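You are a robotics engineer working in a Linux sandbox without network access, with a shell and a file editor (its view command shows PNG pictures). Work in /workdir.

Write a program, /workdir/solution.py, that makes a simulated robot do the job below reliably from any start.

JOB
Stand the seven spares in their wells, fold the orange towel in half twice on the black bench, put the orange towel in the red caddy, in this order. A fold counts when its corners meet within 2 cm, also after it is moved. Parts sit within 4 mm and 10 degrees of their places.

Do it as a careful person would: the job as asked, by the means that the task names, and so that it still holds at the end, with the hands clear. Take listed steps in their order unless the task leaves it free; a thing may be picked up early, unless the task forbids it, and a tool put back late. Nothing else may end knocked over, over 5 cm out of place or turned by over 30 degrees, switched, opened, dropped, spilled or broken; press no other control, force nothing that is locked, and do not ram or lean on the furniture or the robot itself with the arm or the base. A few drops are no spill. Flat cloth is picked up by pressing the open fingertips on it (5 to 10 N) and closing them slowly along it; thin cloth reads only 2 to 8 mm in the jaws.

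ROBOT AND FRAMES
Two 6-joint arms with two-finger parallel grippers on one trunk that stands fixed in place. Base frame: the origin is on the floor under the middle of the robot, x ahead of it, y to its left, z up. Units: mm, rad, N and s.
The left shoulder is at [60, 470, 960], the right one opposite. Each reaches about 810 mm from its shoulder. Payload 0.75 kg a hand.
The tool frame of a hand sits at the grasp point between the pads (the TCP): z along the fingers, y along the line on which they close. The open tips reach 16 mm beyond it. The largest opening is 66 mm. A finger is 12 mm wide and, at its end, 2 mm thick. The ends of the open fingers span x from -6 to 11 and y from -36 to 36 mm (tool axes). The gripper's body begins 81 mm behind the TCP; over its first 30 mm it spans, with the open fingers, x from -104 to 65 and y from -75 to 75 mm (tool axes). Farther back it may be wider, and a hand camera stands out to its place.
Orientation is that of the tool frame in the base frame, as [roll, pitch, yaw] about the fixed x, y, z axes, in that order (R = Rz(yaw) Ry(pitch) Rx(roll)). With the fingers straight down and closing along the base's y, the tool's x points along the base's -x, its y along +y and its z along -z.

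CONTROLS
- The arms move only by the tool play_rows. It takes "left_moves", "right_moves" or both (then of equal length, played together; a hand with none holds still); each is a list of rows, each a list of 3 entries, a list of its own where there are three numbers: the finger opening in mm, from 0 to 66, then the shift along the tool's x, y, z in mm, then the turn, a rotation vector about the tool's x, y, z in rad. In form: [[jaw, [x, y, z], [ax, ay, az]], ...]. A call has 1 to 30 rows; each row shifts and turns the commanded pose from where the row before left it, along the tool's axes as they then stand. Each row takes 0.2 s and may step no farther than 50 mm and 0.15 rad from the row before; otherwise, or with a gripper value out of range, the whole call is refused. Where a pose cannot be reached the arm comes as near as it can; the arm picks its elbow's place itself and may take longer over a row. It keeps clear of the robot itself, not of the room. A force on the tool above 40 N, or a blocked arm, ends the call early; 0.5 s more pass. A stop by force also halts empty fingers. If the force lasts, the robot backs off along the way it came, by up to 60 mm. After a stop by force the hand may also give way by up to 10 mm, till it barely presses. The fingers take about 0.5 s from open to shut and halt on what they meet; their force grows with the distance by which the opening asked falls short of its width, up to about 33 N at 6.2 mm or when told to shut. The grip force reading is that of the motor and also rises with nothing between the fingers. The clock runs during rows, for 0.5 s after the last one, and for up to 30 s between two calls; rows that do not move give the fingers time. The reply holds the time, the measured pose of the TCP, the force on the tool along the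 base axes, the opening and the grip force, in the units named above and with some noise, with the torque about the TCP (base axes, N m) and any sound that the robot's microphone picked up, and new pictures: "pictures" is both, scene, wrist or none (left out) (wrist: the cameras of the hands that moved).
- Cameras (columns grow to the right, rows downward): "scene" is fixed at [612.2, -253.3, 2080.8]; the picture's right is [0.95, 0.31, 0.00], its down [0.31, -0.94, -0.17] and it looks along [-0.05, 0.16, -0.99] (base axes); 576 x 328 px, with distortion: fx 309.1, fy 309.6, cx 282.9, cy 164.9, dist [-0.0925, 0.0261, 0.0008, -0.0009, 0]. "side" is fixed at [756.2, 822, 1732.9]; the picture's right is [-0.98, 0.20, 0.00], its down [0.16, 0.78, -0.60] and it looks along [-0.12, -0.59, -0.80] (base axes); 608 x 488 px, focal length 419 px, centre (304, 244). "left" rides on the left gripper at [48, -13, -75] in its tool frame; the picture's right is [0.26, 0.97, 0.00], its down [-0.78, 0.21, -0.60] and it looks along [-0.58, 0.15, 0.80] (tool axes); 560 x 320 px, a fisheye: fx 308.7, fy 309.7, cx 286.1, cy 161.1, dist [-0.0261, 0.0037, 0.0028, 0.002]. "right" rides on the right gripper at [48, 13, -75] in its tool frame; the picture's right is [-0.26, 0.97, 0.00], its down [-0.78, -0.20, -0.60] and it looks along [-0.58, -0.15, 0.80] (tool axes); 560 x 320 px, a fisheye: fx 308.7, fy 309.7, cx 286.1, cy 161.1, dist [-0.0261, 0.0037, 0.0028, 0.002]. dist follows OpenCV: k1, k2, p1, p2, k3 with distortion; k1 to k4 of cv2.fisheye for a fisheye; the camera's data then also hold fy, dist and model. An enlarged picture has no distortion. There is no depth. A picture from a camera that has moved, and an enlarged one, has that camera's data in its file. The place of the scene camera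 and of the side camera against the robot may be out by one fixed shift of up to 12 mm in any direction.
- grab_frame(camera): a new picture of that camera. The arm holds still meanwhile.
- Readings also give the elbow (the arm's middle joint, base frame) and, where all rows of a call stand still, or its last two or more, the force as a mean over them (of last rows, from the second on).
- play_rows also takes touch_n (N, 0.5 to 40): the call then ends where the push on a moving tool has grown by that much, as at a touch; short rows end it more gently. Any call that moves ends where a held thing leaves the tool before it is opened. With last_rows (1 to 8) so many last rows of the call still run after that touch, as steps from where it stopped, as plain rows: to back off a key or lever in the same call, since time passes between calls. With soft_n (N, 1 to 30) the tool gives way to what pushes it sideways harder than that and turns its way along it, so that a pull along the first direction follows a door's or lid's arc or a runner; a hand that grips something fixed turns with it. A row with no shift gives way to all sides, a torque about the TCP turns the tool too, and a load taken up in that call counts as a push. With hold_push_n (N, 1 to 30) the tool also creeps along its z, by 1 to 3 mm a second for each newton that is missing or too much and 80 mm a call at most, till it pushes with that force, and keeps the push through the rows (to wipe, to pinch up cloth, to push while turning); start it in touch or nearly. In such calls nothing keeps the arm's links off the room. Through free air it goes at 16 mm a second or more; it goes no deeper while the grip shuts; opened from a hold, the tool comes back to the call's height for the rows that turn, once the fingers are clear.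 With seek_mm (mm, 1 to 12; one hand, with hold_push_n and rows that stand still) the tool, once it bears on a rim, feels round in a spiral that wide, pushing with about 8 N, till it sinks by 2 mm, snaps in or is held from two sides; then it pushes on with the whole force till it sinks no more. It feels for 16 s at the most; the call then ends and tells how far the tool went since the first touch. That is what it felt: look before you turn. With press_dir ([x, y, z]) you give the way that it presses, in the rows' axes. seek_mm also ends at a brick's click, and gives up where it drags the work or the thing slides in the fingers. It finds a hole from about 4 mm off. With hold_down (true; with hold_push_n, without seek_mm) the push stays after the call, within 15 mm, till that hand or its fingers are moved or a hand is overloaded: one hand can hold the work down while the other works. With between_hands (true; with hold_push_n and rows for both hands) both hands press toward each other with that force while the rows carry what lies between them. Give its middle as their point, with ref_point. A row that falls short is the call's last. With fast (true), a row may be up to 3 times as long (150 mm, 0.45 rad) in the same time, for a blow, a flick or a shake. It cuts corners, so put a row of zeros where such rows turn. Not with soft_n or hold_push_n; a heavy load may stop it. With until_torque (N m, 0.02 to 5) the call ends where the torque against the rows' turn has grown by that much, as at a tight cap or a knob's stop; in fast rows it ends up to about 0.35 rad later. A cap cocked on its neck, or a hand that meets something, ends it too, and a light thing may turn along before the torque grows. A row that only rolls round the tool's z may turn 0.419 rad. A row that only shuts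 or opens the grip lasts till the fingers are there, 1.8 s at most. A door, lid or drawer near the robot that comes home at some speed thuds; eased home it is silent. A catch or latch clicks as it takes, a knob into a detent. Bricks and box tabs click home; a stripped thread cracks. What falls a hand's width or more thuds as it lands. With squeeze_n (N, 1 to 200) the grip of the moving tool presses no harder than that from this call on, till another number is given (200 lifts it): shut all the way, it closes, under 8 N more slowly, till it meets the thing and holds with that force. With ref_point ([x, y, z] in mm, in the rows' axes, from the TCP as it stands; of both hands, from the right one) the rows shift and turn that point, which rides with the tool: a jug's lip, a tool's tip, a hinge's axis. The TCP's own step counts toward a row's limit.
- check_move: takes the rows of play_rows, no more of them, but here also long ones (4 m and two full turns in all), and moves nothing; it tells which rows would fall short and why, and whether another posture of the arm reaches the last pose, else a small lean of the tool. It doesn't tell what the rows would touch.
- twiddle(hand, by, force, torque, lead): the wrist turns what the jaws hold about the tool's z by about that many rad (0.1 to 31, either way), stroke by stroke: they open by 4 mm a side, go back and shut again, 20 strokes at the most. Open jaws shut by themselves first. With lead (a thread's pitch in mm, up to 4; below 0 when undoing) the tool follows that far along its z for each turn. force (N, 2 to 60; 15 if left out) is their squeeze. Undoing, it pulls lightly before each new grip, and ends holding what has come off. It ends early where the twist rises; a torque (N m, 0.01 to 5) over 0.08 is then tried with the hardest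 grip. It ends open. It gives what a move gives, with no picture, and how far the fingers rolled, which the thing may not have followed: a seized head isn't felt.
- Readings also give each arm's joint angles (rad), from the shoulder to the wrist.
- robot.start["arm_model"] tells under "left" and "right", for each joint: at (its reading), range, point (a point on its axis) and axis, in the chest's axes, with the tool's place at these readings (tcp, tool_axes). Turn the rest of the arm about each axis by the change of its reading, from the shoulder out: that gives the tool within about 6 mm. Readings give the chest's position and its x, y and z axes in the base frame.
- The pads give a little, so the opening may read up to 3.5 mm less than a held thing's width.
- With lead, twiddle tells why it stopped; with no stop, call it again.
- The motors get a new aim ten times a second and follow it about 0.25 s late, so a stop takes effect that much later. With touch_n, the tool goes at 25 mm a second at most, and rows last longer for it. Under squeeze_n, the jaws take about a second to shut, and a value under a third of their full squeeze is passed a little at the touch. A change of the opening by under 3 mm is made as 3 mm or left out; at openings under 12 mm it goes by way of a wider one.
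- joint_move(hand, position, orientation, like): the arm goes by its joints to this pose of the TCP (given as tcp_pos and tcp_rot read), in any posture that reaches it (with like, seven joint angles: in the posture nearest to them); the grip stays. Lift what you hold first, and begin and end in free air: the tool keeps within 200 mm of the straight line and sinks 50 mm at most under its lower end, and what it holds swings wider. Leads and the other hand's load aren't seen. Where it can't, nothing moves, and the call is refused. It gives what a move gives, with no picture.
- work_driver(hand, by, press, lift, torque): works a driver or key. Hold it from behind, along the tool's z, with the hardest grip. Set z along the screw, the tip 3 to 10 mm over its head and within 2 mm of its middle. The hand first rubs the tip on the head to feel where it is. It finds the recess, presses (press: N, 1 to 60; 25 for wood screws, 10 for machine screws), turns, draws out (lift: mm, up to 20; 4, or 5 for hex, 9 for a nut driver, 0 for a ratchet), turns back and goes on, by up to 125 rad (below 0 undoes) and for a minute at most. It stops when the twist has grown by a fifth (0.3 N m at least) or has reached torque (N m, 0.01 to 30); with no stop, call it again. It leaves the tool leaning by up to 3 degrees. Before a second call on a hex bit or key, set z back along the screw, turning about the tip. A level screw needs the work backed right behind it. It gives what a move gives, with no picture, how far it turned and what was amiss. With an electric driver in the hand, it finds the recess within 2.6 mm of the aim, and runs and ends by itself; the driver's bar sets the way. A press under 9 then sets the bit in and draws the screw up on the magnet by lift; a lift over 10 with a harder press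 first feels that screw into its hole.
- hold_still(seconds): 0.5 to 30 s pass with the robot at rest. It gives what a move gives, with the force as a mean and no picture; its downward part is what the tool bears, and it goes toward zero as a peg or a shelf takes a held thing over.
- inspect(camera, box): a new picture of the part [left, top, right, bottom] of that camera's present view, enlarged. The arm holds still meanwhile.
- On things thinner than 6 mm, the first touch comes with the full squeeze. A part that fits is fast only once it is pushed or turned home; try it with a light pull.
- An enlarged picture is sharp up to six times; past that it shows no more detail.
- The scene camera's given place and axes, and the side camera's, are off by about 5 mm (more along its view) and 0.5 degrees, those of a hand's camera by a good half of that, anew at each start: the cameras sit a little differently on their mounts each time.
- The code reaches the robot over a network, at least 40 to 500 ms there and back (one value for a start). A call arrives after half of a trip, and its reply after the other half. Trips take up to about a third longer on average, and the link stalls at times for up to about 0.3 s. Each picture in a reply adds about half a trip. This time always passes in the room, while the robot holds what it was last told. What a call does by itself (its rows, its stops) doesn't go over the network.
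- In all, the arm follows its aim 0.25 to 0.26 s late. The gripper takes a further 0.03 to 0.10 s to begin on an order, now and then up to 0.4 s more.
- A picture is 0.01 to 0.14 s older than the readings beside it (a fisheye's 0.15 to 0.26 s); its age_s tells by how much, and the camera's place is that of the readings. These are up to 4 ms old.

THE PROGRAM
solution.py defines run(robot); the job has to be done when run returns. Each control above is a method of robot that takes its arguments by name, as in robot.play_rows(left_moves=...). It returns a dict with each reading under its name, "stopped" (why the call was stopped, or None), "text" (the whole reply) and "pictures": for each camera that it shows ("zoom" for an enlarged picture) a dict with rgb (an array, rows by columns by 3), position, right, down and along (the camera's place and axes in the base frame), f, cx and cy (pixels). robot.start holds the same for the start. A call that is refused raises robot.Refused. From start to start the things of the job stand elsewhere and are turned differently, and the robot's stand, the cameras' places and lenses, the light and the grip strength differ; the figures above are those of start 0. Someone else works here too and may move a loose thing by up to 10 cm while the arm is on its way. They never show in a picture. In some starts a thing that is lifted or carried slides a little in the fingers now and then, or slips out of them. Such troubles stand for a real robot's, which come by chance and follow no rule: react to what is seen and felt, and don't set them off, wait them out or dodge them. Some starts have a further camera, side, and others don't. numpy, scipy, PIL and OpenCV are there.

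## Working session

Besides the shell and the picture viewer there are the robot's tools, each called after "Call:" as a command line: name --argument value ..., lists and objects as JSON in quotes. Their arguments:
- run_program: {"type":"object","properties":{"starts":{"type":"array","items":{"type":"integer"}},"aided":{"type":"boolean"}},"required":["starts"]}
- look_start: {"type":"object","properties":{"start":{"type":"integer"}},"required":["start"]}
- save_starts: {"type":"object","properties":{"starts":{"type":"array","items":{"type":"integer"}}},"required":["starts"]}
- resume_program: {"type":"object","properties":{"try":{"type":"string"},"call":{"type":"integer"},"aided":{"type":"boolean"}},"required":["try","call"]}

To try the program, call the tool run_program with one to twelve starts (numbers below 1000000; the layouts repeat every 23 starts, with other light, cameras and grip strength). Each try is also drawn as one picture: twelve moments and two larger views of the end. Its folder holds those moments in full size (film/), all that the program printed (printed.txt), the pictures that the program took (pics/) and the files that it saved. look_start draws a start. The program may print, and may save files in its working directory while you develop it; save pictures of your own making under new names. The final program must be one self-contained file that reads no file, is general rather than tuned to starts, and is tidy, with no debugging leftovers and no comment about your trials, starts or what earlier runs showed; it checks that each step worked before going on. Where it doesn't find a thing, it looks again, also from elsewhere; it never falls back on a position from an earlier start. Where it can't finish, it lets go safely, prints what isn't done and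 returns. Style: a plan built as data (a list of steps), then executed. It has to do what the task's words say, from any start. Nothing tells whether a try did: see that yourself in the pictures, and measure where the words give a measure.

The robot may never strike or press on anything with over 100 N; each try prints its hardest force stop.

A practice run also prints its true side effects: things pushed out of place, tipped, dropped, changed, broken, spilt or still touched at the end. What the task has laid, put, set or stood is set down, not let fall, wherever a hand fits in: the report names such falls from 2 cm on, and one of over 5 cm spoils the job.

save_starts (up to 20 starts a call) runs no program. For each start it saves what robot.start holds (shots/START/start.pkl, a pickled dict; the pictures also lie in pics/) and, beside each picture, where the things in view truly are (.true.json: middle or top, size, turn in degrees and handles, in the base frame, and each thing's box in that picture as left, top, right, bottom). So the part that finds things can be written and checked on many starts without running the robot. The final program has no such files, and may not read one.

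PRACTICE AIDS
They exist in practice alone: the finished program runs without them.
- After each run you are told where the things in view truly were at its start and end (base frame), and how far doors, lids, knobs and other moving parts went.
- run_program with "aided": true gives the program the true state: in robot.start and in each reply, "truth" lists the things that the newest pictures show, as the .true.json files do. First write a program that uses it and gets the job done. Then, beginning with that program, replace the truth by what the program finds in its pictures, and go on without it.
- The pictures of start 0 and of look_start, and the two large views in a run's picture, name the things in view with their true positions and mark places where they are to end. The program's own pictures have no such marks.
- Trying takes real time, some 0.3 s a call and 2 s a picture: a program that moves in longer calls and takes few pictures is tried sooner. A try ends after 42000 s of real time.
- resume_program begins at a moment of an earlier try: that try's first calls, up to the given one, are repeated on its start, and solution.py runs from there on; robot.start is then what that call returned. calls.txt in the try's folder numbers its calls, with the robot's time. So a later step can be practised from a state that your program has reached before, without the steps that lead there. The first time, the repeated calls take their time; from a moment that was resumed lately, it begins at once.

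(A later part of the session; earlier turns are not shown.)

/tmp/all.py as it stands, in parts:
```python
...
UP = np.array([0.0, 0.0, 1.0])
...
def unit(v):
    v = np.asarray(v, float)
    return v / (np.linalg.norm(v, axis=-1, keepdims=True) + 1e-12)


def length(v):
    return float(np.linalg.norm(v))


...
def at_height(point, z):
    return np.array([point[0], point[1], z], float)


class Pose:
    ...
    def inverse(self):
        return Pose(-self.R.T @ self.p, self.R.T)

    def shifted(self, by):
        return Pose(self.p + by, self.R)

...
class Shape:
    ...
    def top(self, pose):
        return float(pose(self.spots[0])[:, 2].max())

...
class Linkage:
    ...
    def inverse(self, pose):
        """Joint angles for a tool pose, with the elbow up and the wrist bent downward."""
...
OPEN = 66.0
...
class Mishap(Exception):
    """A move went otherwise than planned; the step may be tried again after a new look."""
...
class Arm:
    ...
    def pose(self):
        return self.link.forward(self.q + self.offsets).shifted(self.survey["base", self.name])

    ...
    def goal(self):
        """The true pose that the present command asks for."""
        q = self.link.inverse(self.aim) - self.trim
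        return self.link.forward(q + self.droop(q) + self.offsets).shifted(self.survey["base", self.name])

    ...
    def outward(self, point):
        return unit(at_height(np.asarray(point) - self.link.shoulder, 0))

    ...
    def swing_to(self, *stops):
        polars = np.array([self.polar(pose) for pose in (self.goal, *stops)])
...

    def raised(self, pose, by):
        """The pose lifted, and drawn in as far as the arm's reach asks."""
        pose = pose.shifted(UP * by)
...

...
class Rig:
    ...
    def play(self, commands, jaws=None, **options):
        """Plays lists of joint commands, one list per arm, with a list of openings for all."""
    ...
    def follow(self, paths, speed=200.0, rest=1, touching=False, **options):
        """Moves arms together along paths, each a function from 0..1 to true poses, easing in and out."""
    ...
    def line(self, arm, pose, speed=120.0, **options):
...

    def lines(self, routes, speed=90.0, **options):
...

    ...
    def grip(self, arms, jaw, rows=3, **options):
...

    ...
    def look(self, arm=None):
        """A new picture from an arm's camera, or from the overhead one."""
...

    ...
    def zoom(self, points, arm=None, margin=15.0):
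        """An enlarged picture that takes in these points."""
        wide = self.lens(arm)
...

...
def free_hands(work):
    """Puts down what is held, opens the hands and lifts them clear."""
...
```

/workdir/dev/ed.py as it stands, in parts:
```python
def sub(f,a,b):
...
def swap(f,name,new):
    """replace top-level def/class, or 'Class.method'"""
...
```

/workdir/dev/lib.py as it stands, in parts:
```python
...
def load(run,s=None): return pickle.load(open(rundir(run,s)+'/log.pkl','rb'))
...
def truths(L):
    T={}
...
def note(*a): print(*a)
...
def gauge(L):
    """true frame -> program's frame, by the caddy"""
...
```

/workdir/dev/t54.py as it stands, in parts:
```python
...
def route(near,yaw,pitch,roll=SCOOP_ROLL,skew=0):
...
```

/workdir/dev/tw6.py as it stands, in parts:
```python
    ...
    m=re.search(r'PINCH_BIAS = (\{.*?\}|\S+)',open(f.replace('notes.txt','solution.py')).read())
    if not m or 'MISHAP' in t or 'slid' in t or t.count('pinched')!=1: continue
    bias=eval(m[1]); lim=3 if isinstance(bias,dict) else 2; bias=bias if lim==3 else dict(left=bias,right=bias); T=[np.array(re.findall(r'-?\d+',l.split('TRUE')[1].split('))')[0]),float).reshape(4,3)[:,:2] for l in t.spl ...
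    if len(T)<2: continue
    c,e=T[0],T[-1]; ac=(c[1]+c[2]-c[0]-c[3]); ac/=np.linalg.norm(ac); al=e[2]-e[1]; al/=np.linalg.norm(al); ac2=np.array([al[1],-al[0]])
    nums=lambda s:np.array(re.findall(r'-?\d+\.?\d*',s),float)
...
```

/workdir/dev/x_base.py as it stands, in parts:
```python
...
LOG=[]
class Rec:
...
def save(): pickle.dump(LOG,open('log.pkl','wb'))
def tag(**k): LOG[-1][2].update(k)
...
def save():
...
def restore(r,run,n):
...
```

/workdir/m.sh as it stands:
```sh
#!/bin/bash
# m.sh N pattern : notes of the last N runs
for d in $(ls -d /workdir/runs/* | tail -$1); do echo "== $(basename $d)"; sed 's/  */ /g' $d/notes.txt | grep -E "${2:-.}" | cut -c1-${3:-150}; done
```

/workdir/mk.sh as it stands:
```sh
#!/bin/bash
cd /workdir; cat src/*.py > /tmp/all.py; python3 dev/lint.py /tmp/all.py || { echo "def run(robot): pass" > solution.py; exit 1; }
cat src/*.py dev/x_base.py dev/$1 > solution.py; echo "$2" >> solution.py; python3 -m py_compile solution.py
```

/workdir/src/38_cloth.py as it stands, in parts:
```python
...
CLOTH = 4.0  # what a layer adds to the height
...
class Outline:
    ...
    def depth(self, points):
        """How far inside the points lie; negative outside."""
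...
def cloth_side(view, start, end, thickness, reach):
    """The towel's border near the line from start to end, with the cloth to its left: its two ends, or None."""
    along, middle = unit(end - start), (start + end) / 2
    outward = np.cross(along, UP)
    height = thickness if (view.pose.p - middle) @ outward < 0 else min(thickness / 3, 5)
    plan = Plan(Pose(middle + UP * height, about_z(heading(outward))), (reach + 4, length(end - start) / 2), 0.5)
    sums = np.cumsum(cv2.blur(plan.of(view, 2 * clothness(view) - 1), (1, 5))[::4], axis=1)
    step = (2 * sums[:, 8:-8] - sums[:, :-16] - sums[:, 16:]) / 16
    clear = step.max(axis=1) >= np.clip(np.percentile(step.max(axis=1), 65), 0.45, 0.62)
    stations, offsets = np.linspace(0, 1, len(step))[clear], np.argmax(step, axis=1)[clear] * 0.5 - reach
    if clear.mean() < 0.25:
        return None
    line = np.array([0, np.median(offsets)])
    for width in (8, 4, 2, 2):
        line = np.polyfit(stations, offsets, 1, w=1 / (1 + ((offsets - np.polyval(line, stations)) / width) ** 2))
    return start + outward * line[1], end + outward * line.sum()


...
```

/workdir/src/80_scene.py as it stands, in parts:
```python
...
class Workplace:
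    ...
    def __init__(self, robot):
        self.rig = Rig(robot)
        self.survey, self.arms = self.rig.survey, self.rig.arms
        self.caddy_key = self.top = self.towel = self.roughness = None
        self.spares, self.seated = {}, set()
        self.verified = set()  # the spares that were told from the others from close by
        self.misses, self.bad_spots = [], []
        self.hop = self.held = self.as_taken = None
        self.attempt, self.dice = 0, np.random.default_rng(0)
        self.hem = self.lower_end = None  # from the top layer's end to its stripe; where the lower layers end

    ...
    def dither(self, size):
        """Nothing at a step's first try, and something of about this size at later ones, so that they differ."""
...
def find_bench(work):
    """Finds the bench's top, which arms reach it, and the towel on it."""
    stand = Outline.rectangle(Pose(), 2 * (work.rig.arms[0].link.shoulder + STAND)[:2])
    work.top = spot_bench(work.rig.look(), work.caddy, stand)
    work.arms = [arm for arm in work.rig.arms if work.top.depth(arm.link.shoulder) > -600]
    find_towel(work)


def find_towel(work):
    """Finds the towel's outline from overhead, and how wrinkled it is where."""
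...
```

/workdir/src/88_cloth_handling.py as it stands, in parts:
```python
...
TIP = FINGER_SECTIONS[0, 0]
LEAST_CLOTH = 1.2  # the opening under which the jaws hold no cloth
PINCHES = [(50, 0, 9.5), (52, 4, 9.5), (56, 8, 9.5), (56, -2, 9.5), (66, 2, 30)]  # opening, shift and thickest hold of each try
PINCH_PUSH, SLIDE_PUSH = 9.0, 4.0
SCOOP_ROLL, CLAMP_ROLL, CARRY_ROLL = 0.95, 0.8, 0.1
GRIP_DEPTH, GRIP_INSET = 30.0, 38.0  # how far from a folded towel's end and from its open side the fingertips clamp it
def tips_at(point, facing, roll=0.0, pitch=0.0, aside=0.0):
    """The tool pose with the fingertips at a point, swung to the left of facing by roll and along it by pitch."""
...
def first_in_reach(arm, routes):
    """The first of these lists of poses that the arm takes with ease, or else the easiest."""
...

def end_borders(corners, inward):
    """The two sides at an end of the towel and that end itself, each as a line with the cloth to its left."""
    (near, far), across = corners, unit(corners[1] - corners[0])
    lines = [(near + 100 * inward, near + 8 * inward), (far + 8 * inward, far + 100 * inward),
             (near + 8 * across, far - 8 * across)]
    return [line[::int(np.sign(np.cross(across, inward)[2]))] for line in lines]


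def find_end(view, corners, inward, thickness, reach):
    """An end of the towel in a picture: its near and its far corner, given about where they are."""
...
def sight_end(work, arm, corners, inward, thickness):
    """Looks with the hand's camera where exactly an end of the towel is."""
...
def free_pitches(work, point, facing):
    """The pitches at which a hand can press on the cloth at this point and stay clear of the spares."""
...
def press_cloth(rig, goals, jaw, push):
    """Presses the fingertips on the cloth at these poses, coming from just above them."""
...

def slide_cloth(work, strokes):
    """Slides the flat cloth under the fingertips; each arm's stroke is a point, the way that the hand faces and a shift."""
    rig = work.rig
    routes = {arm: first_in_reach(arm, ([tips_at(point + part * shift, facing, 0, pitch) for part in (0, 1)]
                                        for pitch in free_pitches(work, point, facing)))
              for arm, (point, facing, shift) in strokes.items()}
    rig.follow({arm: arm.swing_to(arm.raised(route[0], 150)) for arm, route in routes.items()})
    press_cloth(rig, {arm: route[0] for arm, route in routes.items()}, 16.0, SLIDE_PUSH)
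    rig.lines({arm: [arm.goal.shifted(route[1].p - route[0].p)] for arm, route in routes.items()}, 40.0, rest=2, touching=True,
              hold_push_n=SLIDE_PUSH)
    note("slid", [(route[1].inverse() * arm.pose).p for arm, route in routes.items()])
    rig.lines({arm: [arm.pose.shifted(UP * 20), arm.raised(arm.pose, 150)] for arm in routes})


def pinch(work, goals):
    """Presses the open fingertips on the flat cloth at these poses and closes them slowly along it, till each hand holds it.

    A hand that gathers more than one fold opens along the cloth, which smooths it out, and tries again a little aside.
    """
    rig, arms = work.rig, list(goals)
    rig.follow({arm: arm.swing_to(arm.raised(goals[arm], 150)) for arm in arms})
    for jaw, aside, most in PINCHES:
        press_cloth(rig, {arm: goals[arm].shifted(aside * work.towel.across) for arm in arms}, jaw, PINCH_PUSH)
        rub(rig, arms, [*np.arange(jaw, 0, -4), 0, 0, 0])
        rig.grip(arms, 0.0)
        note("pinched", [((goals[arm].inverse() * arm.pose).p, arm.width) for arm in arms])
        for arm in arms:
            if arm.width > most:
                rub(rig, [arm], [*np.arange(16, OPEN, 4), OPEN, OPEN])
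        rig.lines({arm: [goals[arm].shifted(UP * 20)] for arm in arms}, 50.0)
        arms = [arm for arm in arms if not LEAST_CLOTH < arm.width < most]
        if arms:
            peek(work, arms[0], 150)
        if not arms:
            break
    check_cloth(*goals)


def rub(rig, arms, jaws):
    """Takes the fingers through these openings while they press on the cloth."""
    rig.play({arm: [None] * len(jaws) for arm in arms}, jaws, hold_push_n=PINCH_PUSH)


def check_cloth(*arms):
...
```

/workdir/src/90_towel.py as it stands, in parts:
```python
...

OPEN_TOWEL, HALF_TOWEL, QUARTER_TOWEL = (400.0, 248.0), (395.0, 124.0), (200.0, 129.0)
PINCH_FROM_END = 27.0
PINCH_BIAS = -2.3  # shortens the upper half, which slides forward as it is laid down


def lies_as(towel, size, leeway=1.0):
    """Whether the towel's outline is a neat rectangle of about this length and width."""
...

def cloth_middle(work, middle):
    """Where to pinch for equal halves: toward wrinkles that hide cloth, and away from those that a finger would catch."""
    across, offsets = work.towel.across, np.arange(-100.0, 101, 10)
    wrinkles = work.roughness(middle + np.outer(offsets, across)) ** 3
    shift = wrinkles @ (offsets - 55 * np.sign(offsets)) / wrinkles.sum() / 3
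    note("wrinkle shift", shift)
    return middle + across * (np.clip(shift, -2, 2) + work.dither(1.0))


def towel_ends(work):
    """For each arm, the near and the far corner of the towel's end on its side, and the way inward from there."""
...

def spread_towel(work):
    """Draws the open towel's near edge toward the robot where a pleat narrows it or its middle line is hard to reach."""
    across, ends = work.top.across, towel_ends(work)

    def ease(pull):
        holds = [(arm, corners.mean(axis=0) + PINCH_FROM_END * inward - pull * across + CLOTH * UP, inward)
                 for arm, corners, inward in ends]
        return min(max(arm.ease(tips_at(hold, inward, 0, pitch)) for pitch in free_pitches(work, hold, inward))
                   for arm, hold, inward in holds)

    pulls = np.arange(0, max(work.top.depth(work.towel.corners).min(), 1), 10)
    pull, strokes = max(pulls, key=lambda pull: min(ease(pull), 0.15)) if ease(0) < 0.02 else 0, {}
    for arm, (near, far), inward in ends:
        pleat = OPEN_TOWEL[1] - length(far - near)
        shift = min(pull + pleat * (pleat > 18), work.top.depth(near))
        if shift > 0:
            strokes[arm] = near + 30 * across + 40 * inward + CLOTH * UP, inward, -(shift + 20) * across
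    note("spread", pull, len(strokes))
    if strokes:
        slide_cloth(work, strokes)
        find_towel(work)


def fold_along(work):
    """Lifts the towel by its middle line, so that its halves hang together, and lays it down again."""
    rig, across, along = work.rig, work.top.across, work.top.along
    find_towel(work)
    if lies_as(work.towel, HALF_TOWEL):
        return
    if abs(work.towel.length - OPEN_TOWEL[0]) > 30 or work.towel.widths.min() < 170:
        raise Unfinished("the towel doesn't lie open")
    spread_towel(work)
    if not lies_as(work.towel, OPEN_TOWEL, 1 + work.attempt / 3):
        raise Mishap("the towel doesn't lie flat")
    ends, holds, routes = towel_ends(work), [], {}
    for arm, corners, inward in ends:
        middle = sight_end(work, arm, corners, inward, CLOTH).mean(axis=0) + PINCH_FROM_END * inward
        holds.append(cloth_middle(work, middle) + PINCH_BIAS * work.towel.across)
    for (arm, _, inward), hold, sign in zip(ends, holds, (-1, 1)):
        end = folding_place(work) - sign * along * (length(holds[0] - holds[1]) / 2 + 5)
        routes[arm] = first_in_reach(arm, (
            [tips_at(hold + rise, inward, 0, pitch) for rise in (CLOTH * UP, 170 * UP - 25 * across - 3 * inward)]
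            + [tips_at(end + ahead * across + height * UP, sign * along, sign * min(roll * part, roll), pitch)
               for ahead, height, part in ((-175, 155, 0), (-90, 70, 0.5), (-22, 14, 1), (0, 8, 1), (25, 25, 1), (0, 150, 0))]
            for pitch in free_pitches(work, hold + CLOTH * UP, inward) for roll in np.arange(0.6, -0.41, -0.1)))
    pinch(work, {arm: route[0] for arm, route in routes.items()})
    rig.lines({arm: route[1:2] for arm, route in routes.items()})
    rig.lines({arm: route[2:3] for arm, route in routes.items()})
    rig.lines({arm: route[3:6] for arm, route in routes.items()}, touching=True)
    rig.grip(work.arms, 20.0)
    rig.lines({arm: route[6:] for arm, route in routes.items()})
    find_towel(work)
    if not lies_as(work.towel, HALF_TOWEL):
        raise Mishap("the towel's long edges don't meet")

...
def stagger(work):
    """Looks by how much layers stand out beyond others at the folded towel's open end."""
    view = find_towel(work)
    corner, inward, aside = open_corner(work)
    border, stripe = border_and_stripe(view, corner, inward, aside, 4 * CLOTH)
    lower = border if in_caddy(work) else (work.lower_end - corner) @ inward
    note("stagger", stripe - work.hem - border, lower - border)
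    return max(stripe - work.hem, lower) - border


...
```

View /workdir/view/a.png

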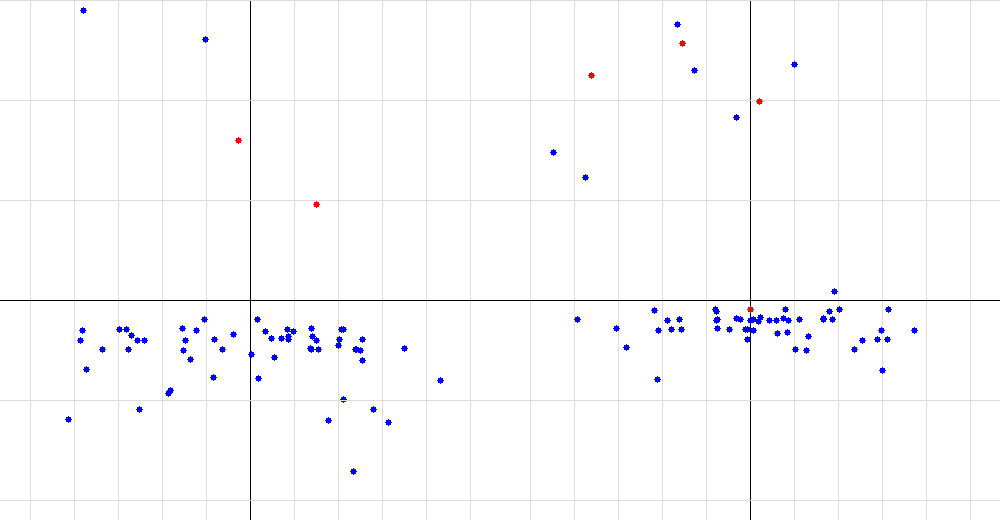

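```bash
cd /workdir; grep -B1 "STEP fold the towel in half along" runs/090*/notes.txt | grep CHECK | cut -c1-70; cat > dev/y5.py <<'E'
import traceback
def asym(w,label):
    w.rig.zoom(w.towel.corners,margin=60); tag(what='show')
    c=np.array(truths(LOG[-1][2])['orange towel']['own_corners'])
    note(label,[((c[ij]-arm.pose(TIP*UP))@w.towel.across,arm.width) for arm,ij in zip(w.arms,([3,2],[0,1]))])
def run(robot):
    r=Rec(robot)
    try:
        w=restore(r,*RESUME[:2]); rig=w.rig; arms=w.arms
        find_towel(w); goals={}
        for arm,corners,inward in towel_ends(w):
            hold=sight_end(w,arm,corners,inward,CLOTH).mean(axis=0)+PINCH_FROM_END*inward
            goals[arm]=tips_at(hold+CLOTH*UP,inward)
        rig.follow({arm: arm.swing_to(arm.raised(goals[arm], 150)) for arm in arms})
        for aside in ASIDES:
            G={arm: goals[arm].shifted(aside*w.towel.across) for arm in arms}
            press_cloth(rig,G,50,PINCH_PUSH); asym(w,'pressed %d'%aside)
            rub(rig,arms,[*np.arange(50,0,-4),0,0,0]); rig.grip(arms,0.0)
            rig.lines({arm:[G[arm].shifted(UP*20)] for arm in arms},50.0,rest=2); asym(w,'lifted')
            for arm in arms: rig.look(arm); tag(what='show')
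            rig.lines({arm:[G[arm].shifted(UP*2)] for arm in arms},40.0,touching=True)
            rub(rig,arms,[0]*5+[*np.arange(12,OPEN,4),OPEN,OPEN])
            rig.lines({arm:[G[arm].shifted(UP*20)] for arm in arms},50.0); asym(w,'opened')
    except Exception: note(traceback.format_exc()); print(traceback.format_exc()[-300:])
    finally: save()
E
N=$(grep -B1 "STEP fold the towel in half along" runs/090_start267/notes.txt | grep -o "CHECKPOINT [0-9]*" | cut -d' ' -f2); ./mk.sh y5.py "RESUME=('090_start267',$N,11);ASIDES=(-8,0,8,0)"; echo $N
```

```text
runs/090_start267/notes.txt-[550] CHECKPOINT 550 21s
runs/090_start271/notes.txt-[476] CHECKPOINT 476 27s
runs/090_start272/notes.txt-[499] CHECKPOINT 499 29s
runs/090_start274/notes.txt-[314] CHECKPOINT 314 32s
runs/090_start275/notes.txt-[496] CHECKPOINT 496 20s
runs/090_start277/notes.txt-[485] CHECKPOINT 485 22s
550
```

Call:
resume_program --try "090_start267" --call 550 --aided true

```text
start 267: the program ran to its end; ended at 927 s after 76 calls; force stops 0; side effects: none; picture: runs/091_start267/film.png
truly, at the start (base frame, mm): grease pot middle [398.0, 328.0, 766.0], turned 32.0 degrees; small descaler bottle middle [536.0, 499.0, 784.0], turned 172.0 degrees; yellow thermostat carton middle [472.0, 599.0, 777.0], turned 177.0 degrees; drain valve middle [461.0, 368.0, 770.0], turned 48.0 degrees; anode rod middle [294.0, 340.0, 791.0], turned -89.0 degrees; sealant stick middle [619.0, 226.0, 778.0], turned 8.0 degrees; blue lamp carton middle [447.0, 537.0, 770.0], turned 163.0 degrees; orange towel middle [422.0, 102.0, 747.0], its own corners [[328.0, -115.0, 745.0], [577.0, -74.0, 748.0], [511.0, 318.0, 745.0], [270.0, 279.0, 745.0]], 96% lying open; black bench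 top [619.0, 60.0, 742.0], turned -83.0 degrees; red caddy top [530.0, -349.0, 746.0], turned -83.0 degrees; red caddy middle [526.0, -313.0, 757.0], turned -83.0 degrees
truly, at the end (base frame, mm): grease pot middle [652.0, -186.0, 770.0], turned -31.0 degrees; small descaler bottle middle [597.0, -191.0, 788.0], turned 87.0 degrees; yellow thermostat carton middle [551.0, -197.0, 781.0], turned 96.0 degrees; drain valve middle [505.0, -202.0, 774.0], turned -50.0 degrees; anode rod middle [460.0, -208.0, 795.0], turned -113.0 degrees; sealant stick middle [417.0, -213.0, 782.0], turned -78.0 degrees; blue lamp carton middle [372.0, -218.0, 774.0], turned 98.0 degrees; orange towel middle [430.0, 106.0, 747.0], its own corners [[359.0, -109.0, 745.0], [576.0, -66.0, 748.0], [493.0, 322.0, 745.0], [289.0, 276.0, 745.0]], 87% lying open; black bench top [619.0, 60.0, 742.0], turned -83.0 degrees; red caddy top [530.0, -348.0, 746.0], turned -83.0 degrees; red caddy middle [526.0, -312.0, 757.0], turned -83.0 degrees
```

```bash
cd /workdir; ./m.sh 1 "pressed -?[0-9]|lifted|opened|rror"; cat dev/sh3.py
```

```text
== 091_start267
[565] pressed -8 (([-119.2 124.9] 49.90) ([-122.3 130. ] 49.70))
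[571] lifted (([-99.9 105. ] 4.80) ([-91.8 126.3] 3.90))
[577] opened (([-99.9 127.6] 65.80) ([-109. 121.6] 66.00))
[582] pressed 0 (([-111.4 116.1] 49.70) ([-116.6 114.1] 49.90))
[586] lifted (([-106.8 104.6] 4.60) ([-96.8 114.4] 4.10))
[592] opened (([-109.1 106.3] 66.00) ([-105.2 114.7] 66.00))
[597] pressed 8 (([-115.1 100.3] 49.90) ([-109.7 110.2] 49.90))
[604] lifted (([-117.5 93.4] 4.40) ([-90.3 110. ] 3.90))
[610] opened (([-114.5 94.6] 65.80) ([-105.4 111.2] 66.00))
[616] pressed 0 (([-110.4 98.7] 49.90) ([-96.3 120.3] 49.90))
[620] lifted (([-108.9 96.4] 4.60) ([-76.7 123.2] 4.10))
[626] opened (([-108.3 100.1] 65.80) ([-98.4 122.5] 66.00))
"""sh3.py run:start:a:b ... [cams]  : 'show' pictures of several runs"""
from lib import *
ims=[];lab=[]
args=[a for a in sys.argv[1:] if ':' in a]; opt=[a for a in sys.argv[1:] if ':' not in a]
W=int(opt[1]) if opt[1:] else 400
for a in args:
    run,s,lo,hi=a.split(':'); L=load(run,s)
    for n,nm,k,o in numbered(L):
        if int(lo)<=n<=int(hi) and o['pictures'] and nm!='start' and (o.get('what')=='show' if not opt or opt[0]=='show' else k.get('camera') in opt[0]):
            im=dec(list(o['pictures'].values())[0])['rgb'][...,::-1]; f=min(W/im.shape[1],W*.7/im.shape[0]); ims.append(cv2.resize(im,None,fx=f,fy=f,interpolation=cv2.INTER_AREA)); lab.append(f"{run}/{s} {n} {k.get('camera')}")
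print(len(ims)); mont(ims[:30],1600//W,'/workdir/view/a.png',labels=lab)
```

```bash
cd /workdir/dev; python3 sh3.py 91:267:0:43 show 320
```

```text
10
```

View /workdir/view/a.png

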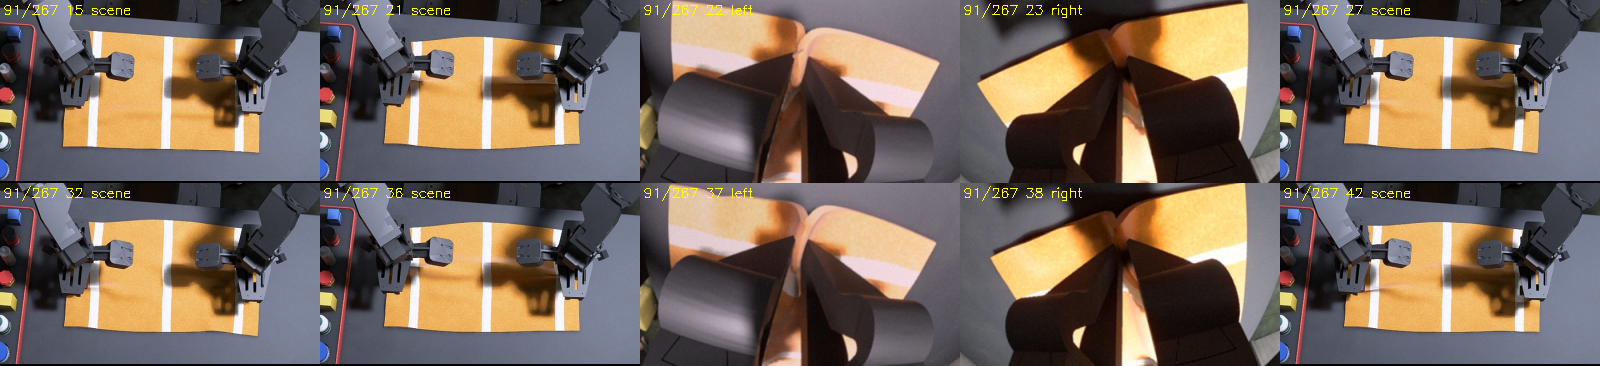

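```bash
cd /workdir/dev; sed -e "s/or 'MISHAP' in t or 'slid' in t or t.count('pinched')!=1/or 'slid' not in t or t.count('pinched')!=1/" -e "s/c,e=T\[0\],T\[-1\]/c,e=T[-2],T[-1]/" -e '/^im=np.full/,$d' tw6.py > tw7.py; echo "print(A)" >> tw7.py; python3 tw7.py 40; python3 - <<'E'
import pickle,numpy as np
np.set_printoptions(precision=1,suppress=True,linewidth=200)
A=pickle.load(open('/workdir/dev/f1.pkl','rb')); B=A[A[:,0]==0]; B=B[B[:,1]<90]; x=B[:,4]+B[:,5]+B[:,6]; o=np.argsort(x)
print(' '.join('%.1f:%d(%.0f)'%(x[i],B[i,9],B[i,7]) for i in o))
E
```

```text
[[  0.   75.  165.  165.2  -1.   -1.   -0.1   5.4   4.1  -3.    0.    3.  261. ]
 [  1.   75.  165.  190.8  -0.1  -3.    0.2   3.5   4.4  -2.    0.    2.  262.7]
 [  0.   87.  257.   -0.5  -1.1  -1.    0.5   3.5   3.6  -5.   -1.9 257.8 258.9]
 [  1.   87.  257.    1.6   0.1  -2.5   0.4   4.4   4.   -3.    0.  256.4 262.6]
 [  0.   90.  271.    1.5   2.   -2.3   0.1  -5.3   8.2  19.1  -3.3 257.8 262.9]
 [  1.   90.  271.    3.3   2.   -2.3   0.   -4.4   4.5  16.1  -3.4 256.7 258.9]]
-5.0:-4(2) -4.3:-1(7) -4.2:-2(5) -3.8:-3(4) -3.8:-4(5) -3.4:-3(6) -3.2:-4(1) -3.0:-3(4) -2.9:-3(1) -2.7:-4(1) -2.7:-2(1) -2.6:-3(1) -2.5:15(3) -2.5:-4(4) -2.5:-4(4) -2.5:-2(2) -2.5:-2(7) -2.4:-3(3) -2.4:-1(4) -2.3:-2(3) -2.2:-9(8) -2.2:-6(3) -2.1:-12(1) -2.0:-5(5) -2.0:-5(3) -2.0:-7(-0) -1.9:-3(2) -1.9:-5(2) -1.8:-4(2) -1.7:-3(5) -1.7:-7(3) -1.7:-4(8) -1.6:-3(4) -1.6:-4(2) -1.6:-4(3) -1.5:-2(7) -1.5:-2(4) -1.5:-11(5) -1.5:-5(2) -1.4:-3(4) -1.3:-4(4) -1.1:-3(2) -1.1:-4(6) -1.0:-4(5) -1.0:-5(3) -0.8:-3(3) -0.7:-12(4) -0.6:-4(9) -0.6:-3(4) -0.6:-9(6) -0.5:-17(1) -0.3:-6(2) -0.3:-10(3) 0.7:-10(3) 0.8:-9(4) 1.4:-4(4) 1.8:-3(5) 1.9:-8(6)
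```

```bash
cd /workdir/dev; cp -r ../src src_v3; python3 - <<'E'
from ed import *
sub('38',"65), 0.45, 0.62)","65), 0.53, 0.62)")
swap('88','rub','')
swap('88','pinch','''
def pinch(work, goals):
    """Presses the open fingertips on the flat cloth at these poses and closes them slowly along it, till each hand holds it."""
    rig, arms = work.rig, list(goals)
    rig.follow({arm: arm.swing_to(arm.raised(goals[arm], 150)) for arm in arms})
    for jaw in (PINCH_JAW, PINCH_JAW + 8, OPEN):
        press_cloth(rig, {arm: goals[arm] for arm in arms}, jaw, PINCH_PUSH)
        jaws = [*np.arange(jaw, 0, -4), 0, 0, 0]
        rig.play({arm: [None] * len(jaws) for arm in arms}, jaws, hold_push_n=PINCH_PUSH)
        rig.grip(arms, 0.0)
        note("pinched", [((goals[arm].inverse() * arm.pose).p, arm.width) for arm in arms])
        rig.lines({arm: [goals[arm].shifted(UP * 20)] for arm in arms}, 50.0, rest=2)
        arms = [arm for arm in arms if arm.width < LEAST_CLOTH]
        if not arms:
            break
    check_cloth(*goals)


def imbalance(work, arm, inward):
    """Looks how much more of the towel lies beyond the pinching fingers than before them."""
    view, across, tips = work.rig.look(arm), work.towel.across, at_height(arm.pose(TIP * UP), work.bench)
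    corners = tips - 27 * inward + np.outer([-108, 108], across)
    sides = [cloth_side(view, *line, CLOTH, 30) for line in end_borders(corners, inward, 55)[:2]]
    if None in sides:
        raise Mishap("the towel's sides aren't where they should be")
    note("sides", [(np.mean(side, axis=0) - tips) @ across for side in sides])
    return 2 * (np.mean(sides, axis=(0, 1)) - tips) @ across
''')
sub('88','''LEAST_CLOTH = 1.2  # the opening under which the jaws hold no cloth
PINCHES = [(50, 0, 9.5), (52, 4, 9.5), (56, 8, 9.5), (56, -2, 9.5), (66, 2, 30)]  # opening, shift and thickest hold of each try
PINCH_PUSH, SLIDE_PUSH = 9.0, 4.0
''','''LEAST_CLOTH = 1.2  # the opening under which the jaws hold no cloth
PINCH_JAW, PINCH_PUSH, SLIDE_PUSH = 50.0, 9.0, 4.0
''')
swap('88','end_borders','''
def end_borders(corners, inward, depth=100):
    """The two sides at an end of the towel and that end itself, each as a line with the cloth to its left."""
    (near, far), across = corners, unit(corners[1] - corners[0])
    lines = [(near + depth * inward, near + 8 * inward), (far + 8 * inward, far + depth * inward),
             (near + 8 * across, far - 8 * across)]
    return [line[::int(np.sign(np.cross(across, inward)[2]))] for line in lines]
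''')
swap('88','slide_cloth','''
def slide_cloth(work, strokes):
    """Slides the flat cloth under the fingertips; each arm's stroke is a point and a shift."""
    rig = work.rig
    routes = {arm: first_in_reach(arm, ([tips_at(point + part * shift, arm.outward(point), 0, pitch) for part in (0, 1)]
                                        for pitch in free_pitches(work, point, arm.outward(point))))
              for arm, (point, shift) in strokes.items()}
    rig.follow({arm: arm.swing_to(arm.raised(route[0], 150)) for arm, route in routes.items()})
    press_cloth(rig, {arm: route[0] for arm, route in routes.items()}, 16.0, SLIDE_PUSH)
    rig.lines({arm: [arm.goal.shifted(route[1].p - route[0].p)] for arm, route in routes.items()}, 40.0, rest=2, touching=True,
              hold_push_n=SLIDE_PUSH)
    note("slid", [(route[1].p - route[0].p, arm.pose.p - route[1].p) for arm, route in routes.items()])
    rig.lines({arm: [arm.pose.shifted(UP * 20), arm.raised(arm.pose, 150)] for arm in routes})
''')
swap('90','cloth_middle','')
swap('90','spread_towel','''
def needed_pull(work):
    """How far the open towel has to come toward the robot for its middle line to be within easy reach."""
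    def ease(pull):
        holds = [(arm, corners.mean(axis=0) + PINCH_FROM_END * inward - pull * work.towel.across + CLOTH * UP, inward)
                 for arm, corners, inward in towel_ends(work)]
        return min(max(arm.ease(tips_at(hold, inward, 0, pitch)) for pitch in free_pitches(work, hold, inward))
                   for arm, hold, inward in holds)

    pulls = np.arange(0, max(work.top.depth(work.towel.corners).min() - 20, 1), 10)
    return max(pulls, key=lambda pull: min(ease(pull), 0.15)) if ease(0) < 0.02 else 0


def smooth_towel(work, view):
    """Draws the wrinkles out at each end of the open towel: by its near edge where the bench has room, else by its far one."""
    across, pull, strokes = work.towel.across, needed_pull(work), {}
    for arm, corners, inward in towel_ends(work):
        near, far = find_end(view, corners, inward, CLOTH, 30)
        hidden = max(OPEN_TOWEL[1] - length(far - near), 0)
        corner, way = (near, -across) if work.top.depth(near) + pull > hidden + 15 else (far, across)
        strokes[arm] = corner - 22 * way + 40 * inward + CLOTH * UP, (hidden + pull + 18) * way
    note("spread", pull)
    slide_cloth(work, strokes)
    find_towel(work)
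''')
sub('90','''    find_towel(work)
    if lies_as(work.towel, HALF_TOWEL):
        return''','''    view = find_towel(work)
    if lies_as(work.towel, HALF_TOWEL):
        return''')
sub('90',"    spread_towel(work)\n","    smooth_towel(work, view)\n")
sub('90',"(400.0, 248.0)","(400.0, 260.0)")
sub('90',"holds.append(cloth_middle(work, middle) + PINCH_BIAS * work.towel.across)","holds.append(middle + (PINCH_BIAS + work.dither(0.5)) * work.towel.across)")
E
cat > y5.py <<'E'
import traceback
def run(robot):
    r=Rec(robot)
    try:
        w=restore(r,*(RESUME(robot) if callable(RESUME) else RESUME)[:2]); rig=w.rig; arms=w.arms
        for aside in ASIDES:
            smooth_towel(w,find_towel(w)); goals={}; c=np.array(truths(LOG[-1][2])['orange towel']['own_corners']); gauge=[]; W=[]
            for (arm,corners,inward),ij in zip(towel_ends(w),([3,2],[0,1])):
                e=sight_end(w,arm,corners,inward,CLOTH); gauge.append(e.mean(0)-c[ij].mean(0)); W.append(np.array([length(e[0]-e[1]),length(c[ij[0]]-c[ij[1]])]))
                goals[arm]=tips_at(e.mean(axis=0)+PINCH_FROM_END*inward+CLOTH*UP+aside*w.towel.across,inward)
            pinch(w,goals)
            for arm,(_,_,inward),ij,g,wd in zip(arms,towel_ends(w),([3,2],[0,1]),gauge,W):
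                m=imbalance(w,arm,inward); tag(what='show'); c=np.array(truths(LOG[-1][2])['orange towel']['own_corners'])
                note('RESULT',aside,arm.name,wd,'jaw',arm.width,'seen',m,'true',2*(c[ij].mean(0)+g-arm.pose(TIP*UP))@w.towel.across)
            free_hands(w)
    except Exception: note(traceback.format_exc()); print(traceback.format_exc()[-300:])
    finally: save()
E
cd ..; ./mk.sh y5.py "RESUME=('090_start267',550,11);ASIDES=(0,-4,4,-8,8,0)"
```

```text
(no output)
```

Call:
resume_program --try "090_start267" --call 550 --aided true

```text
start 267: the program ran to its end; ended at 1233 s after 206 calls; force stops 0; side effects: none; picture: runs/092_start267/film.png
truly, at the start (base frame, mm): grease pot middle [398.0, 328.0, 766.0], turned 32.0 degrees; small descaler bottle middle [536.0, 499.0, 784.0], turned 172.0 degrees; yellow thermostat carton middle [472.0, 599.0, 777.0], turned 177.0 degrees; drain valve middle [461.0, 368.0, 770.0], turned 48.0 degrees; anode rod middle [294.0, 340.0, 791.0], turned -89.0 degrees; sealant stick middle [619.0, 226.0, 778.0], turned 8.0 degrees; blue lamp carton middle [447.0, 537.0, 770.0], turned 163.0 degrees; orange towel middle [422.0, 102.0, 747.0], its own corners [[328.0, -115.0, 745.0], [577.0, -74.0, 748.0], [511.0, 318.0, 745.0], [270.0, 279.0, 745.0]], 96% lying open; black bench top [619.0, 60.0, 742.0], turned -83.0 degrees; red caddy top [530.0, -349.0, 746.0], turned -83.0 degrees; red caddy middle [526.0, -313.0, 757.0], turned -83.0 degrees
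truly, at the end (base frame, mm): grease pot middle [652.0, -186.0, 770.0], turned -31.0 degrees; small descaler bottle middle [597.0, -191.0, 788.0], turned 87.0 degrees; yellow thermostat carton middle [551.0, -197.0, 781.0], turned 96.0 degrees; drain valve middle [505.0, -202.0, 774.0], turned -50.0 degrees; anode rod middle [460.0, -208.0, 795.0], turned -113.0 degrees; sealant stick middle [417.0, -213.0, 782.0], turned -78.0 degrees; blue lamp carton middle [372.0, -218.0, 774.0], turned 98.0 degrees; orange towel middle [436.0, 101.0, 747.0], its own corners [[361.0, -117.0, 745.0], [577.0, -70.0, 748.0], [515.0, 320.0, 745.0], [303.0, 272.0, 745.0]], 91% lying open; black bench top [619.0, 60.0, 742.0], turned -83.0 degrees; red caddy top [530.0, -348.0, 746.0], turned -83.0 degrees; red caddy middle [526.0, -312.0, 757.0], turned -83.0 degrees
```

```bash
cd /workdir; ./m.sh 1 "RESULT|slid|rror|reach|pinched"
```

```text
== 092_start267
[559] slid (([-32.9 -4.5 0. ] [11.4 -1.8 -2.5]) ([-23.5 -3.2 0. ] [17.1 1.5 -0.4]))
[576] pinched (([-0.7 2.1 3.2] 3.90) ([-1.9 -4.2 1.3] 4.10))
[578] RESULT 0 left [261. 259.1] jaw 3.90 seen -0.49 true -2.77
[579] RESULT 0 right [264.3 258.3] jaw 3.90 seen 4.93 true 1.76
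[593] slid (([56.2 10.9 0. ] [-4.2 -7.4 -2.5]) ([-53.9 -10.5 0. ] [17.5 3.7 -0.5]))
[610] pinched (([-1.5 -0.8 3. ] 7.80) ([-1.6 -4.5 1.4] 4.60))
[612] RESULT -4 left [257.9 254.3] jaw 4.40 seen 6.71 true 8.17
[613] RESULT -4 right [265.7 257.1] jaw 4.40 seen 5.16 true 4.84
[627] slid (([-61.7 -0.9 0. ] [12.4 -4.8 -2.5]) ([57.5 0.8 0. ] [-5.9 11.9 1.9]))
[644] pinched (([-0.5 2.1 3.2] 4.40) ([ 0.6 -4.3 1.5] 4.60))
[646] RESULT 4 left [257.6 254.7] jaw 4.10 seen -2.25 true -3.56
[647] RESULT 4 right [259.3 251.6] jaw 4.40 seen 4.06 true 2.40
[661] slid (([56.2 16.4 0. ] [-6.5 -9.2 -2.6]) ([-56.8 -16.6 0. ] [18.1 5.8 -0.4]))
[681] pinched (([-1.9 8.6 2.8] 4.40) ([-5.7 -8.6 1.2] 4.60))
[683] RESULT -8 left [257.7 254.3] jaw 4.40 seen 11.14 true 12.18
[684] RESULT -8 right [262.9 254.6] jaw 4.60 seen 13.45 true 12.27
[691] reach right 13 0.05
[698] slid (([-66.7 -2.2 0. ] [11.4 -1.4 -2.7]) ([64. 2.2 0. ] [-4.5 8.6 2.2]))
[715] pinched (([-2. 2.7 2.9] 4.60) ([-0.5 -0.3 1.2] 7.10))
[717] RESULT 8 left [256.4 255.4] jaw 4.10 seen -29.90 true -29.98
[718] RESULT 8 right [263.1 256.1] jaw 5.50 seen 0.47 true -1.85
[732] slid (([58.1 19.3 0. ] [ -6.3 -10.4 -2.9]) ([-57.3 -19. 0. ] [15.7 7.5 -0.4]))
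[749] pinched (([1.6 3. 3.2] 3.90) ([-1.4 -2.1 1.4] 4.10))
[751] RESULT 0 left [257.6 254.8] jaw 3.70 seen 1.97 true 1.52
[752] RESULT 0 right [264.3 255.5] jaw 3.90 seen 2.97 true 0.31
```

```bash
cd /workdir/dev; python3 - <<'E'
from ed import *
swap('90','smooth_towel','''
def smooth_towel(work, view):
    """Draws the wrinkles out of the open towel's ends: by its near edge if the bench has room, else by its far one."""
    pull, strokes = needed_pull(work), {}
    ends = [(arm, find_end(view, corners, inward, CLOTH, 30), inward) for arm, corners, inward in towel_ends(work)]
    by_far_edge = not pull and min(work.top.depth(corners[1]) for _, corners, _ in ends) < OPEN_TOWEL[1] + 15
    way = work.towel.across * (1 if by_far_edge else -1)
    for arm, corners, inward in ends:
        hidden = max(OPEN_TOWEL[1] - length(corners[1] - corners[0]), 0)
        strokes[arm] = corners[int(by_far_edge)] - 22 * way + 40 * inward + CLOTH * UP, (hidden + pull + 18) * way
    note("spread", pull, by_far_edge)
    slide_cloth(work, strokes)
    find_towel(work)
''')
sub('90',"PINCH_BIAS = -2.3  # shortens the upper half, which slides forward as it is laid down\n","")
sub('90','''        middle = sight_end(work, arm, corners, inward, CLOTH).mean(axis=0) + PINCH_FROM_END * inward
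        holds.append(middle + (PINCH_BIAS + work.dither(0.5)) * work.towel.across)
''','''        holds.append(sight_end(work, arm, corners, inward, CLOTH).mean(axis=0) + PINCH_FROM_END * inward)
''')
sub('90','''    pinch(work, {arm: route[0] for arm, route in routes.items()})
''','''    pinch(work, {arm: route[0].shifted(work.pinch_trim[arm.name] * across) for arm, route in routes.items()})
    check_halves(work)
''')
sub('90','''def fold_along(work):''','''def check_halves(work):
    """Looks whether each hand has pinched the towel's middle line, and notes how to aim the next time if not."""
    errors = {arm.name: imbalance(work, arm, inward) for arm, _, inward in towel_ends(work)}
    note("imbalance", *errors.values())
    work.pinch_trim.update({hand: np.clip(error / 4, -3, 3) for hand, error in errors.items()})
    if max(map(abs, errors.values())) > 9 + work.attempt:
        raise Mishap("the fingers hold the towel off its middle")


def fold_along(work):''')
sub('90',"PINCH_FROM_END = 27.0\n","")
sub('88',"PINCH_JAW, PINCH_PUSH, SLIDE_PUSH = 50.0, 9.0, 4.0","PINCH_FROM_END, PINCH_JAW, PINCH_PUSH, SLIDE_PUSH = 27.0, 50.0, 9.0, 4.0")
sub('88',"tips - 27 * inward","tips - PINCH_FROM_END * inward")
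sub('80',"        self.hem = ","        self.pinch_trim = collections.Counter()  # how far beyond the towel's middle line each hand aims\n        self.hem = ")
E
cd ..; ./mk.sh y1.py "TRIES=6;SHOW=1"
```

```text
(no output)
```

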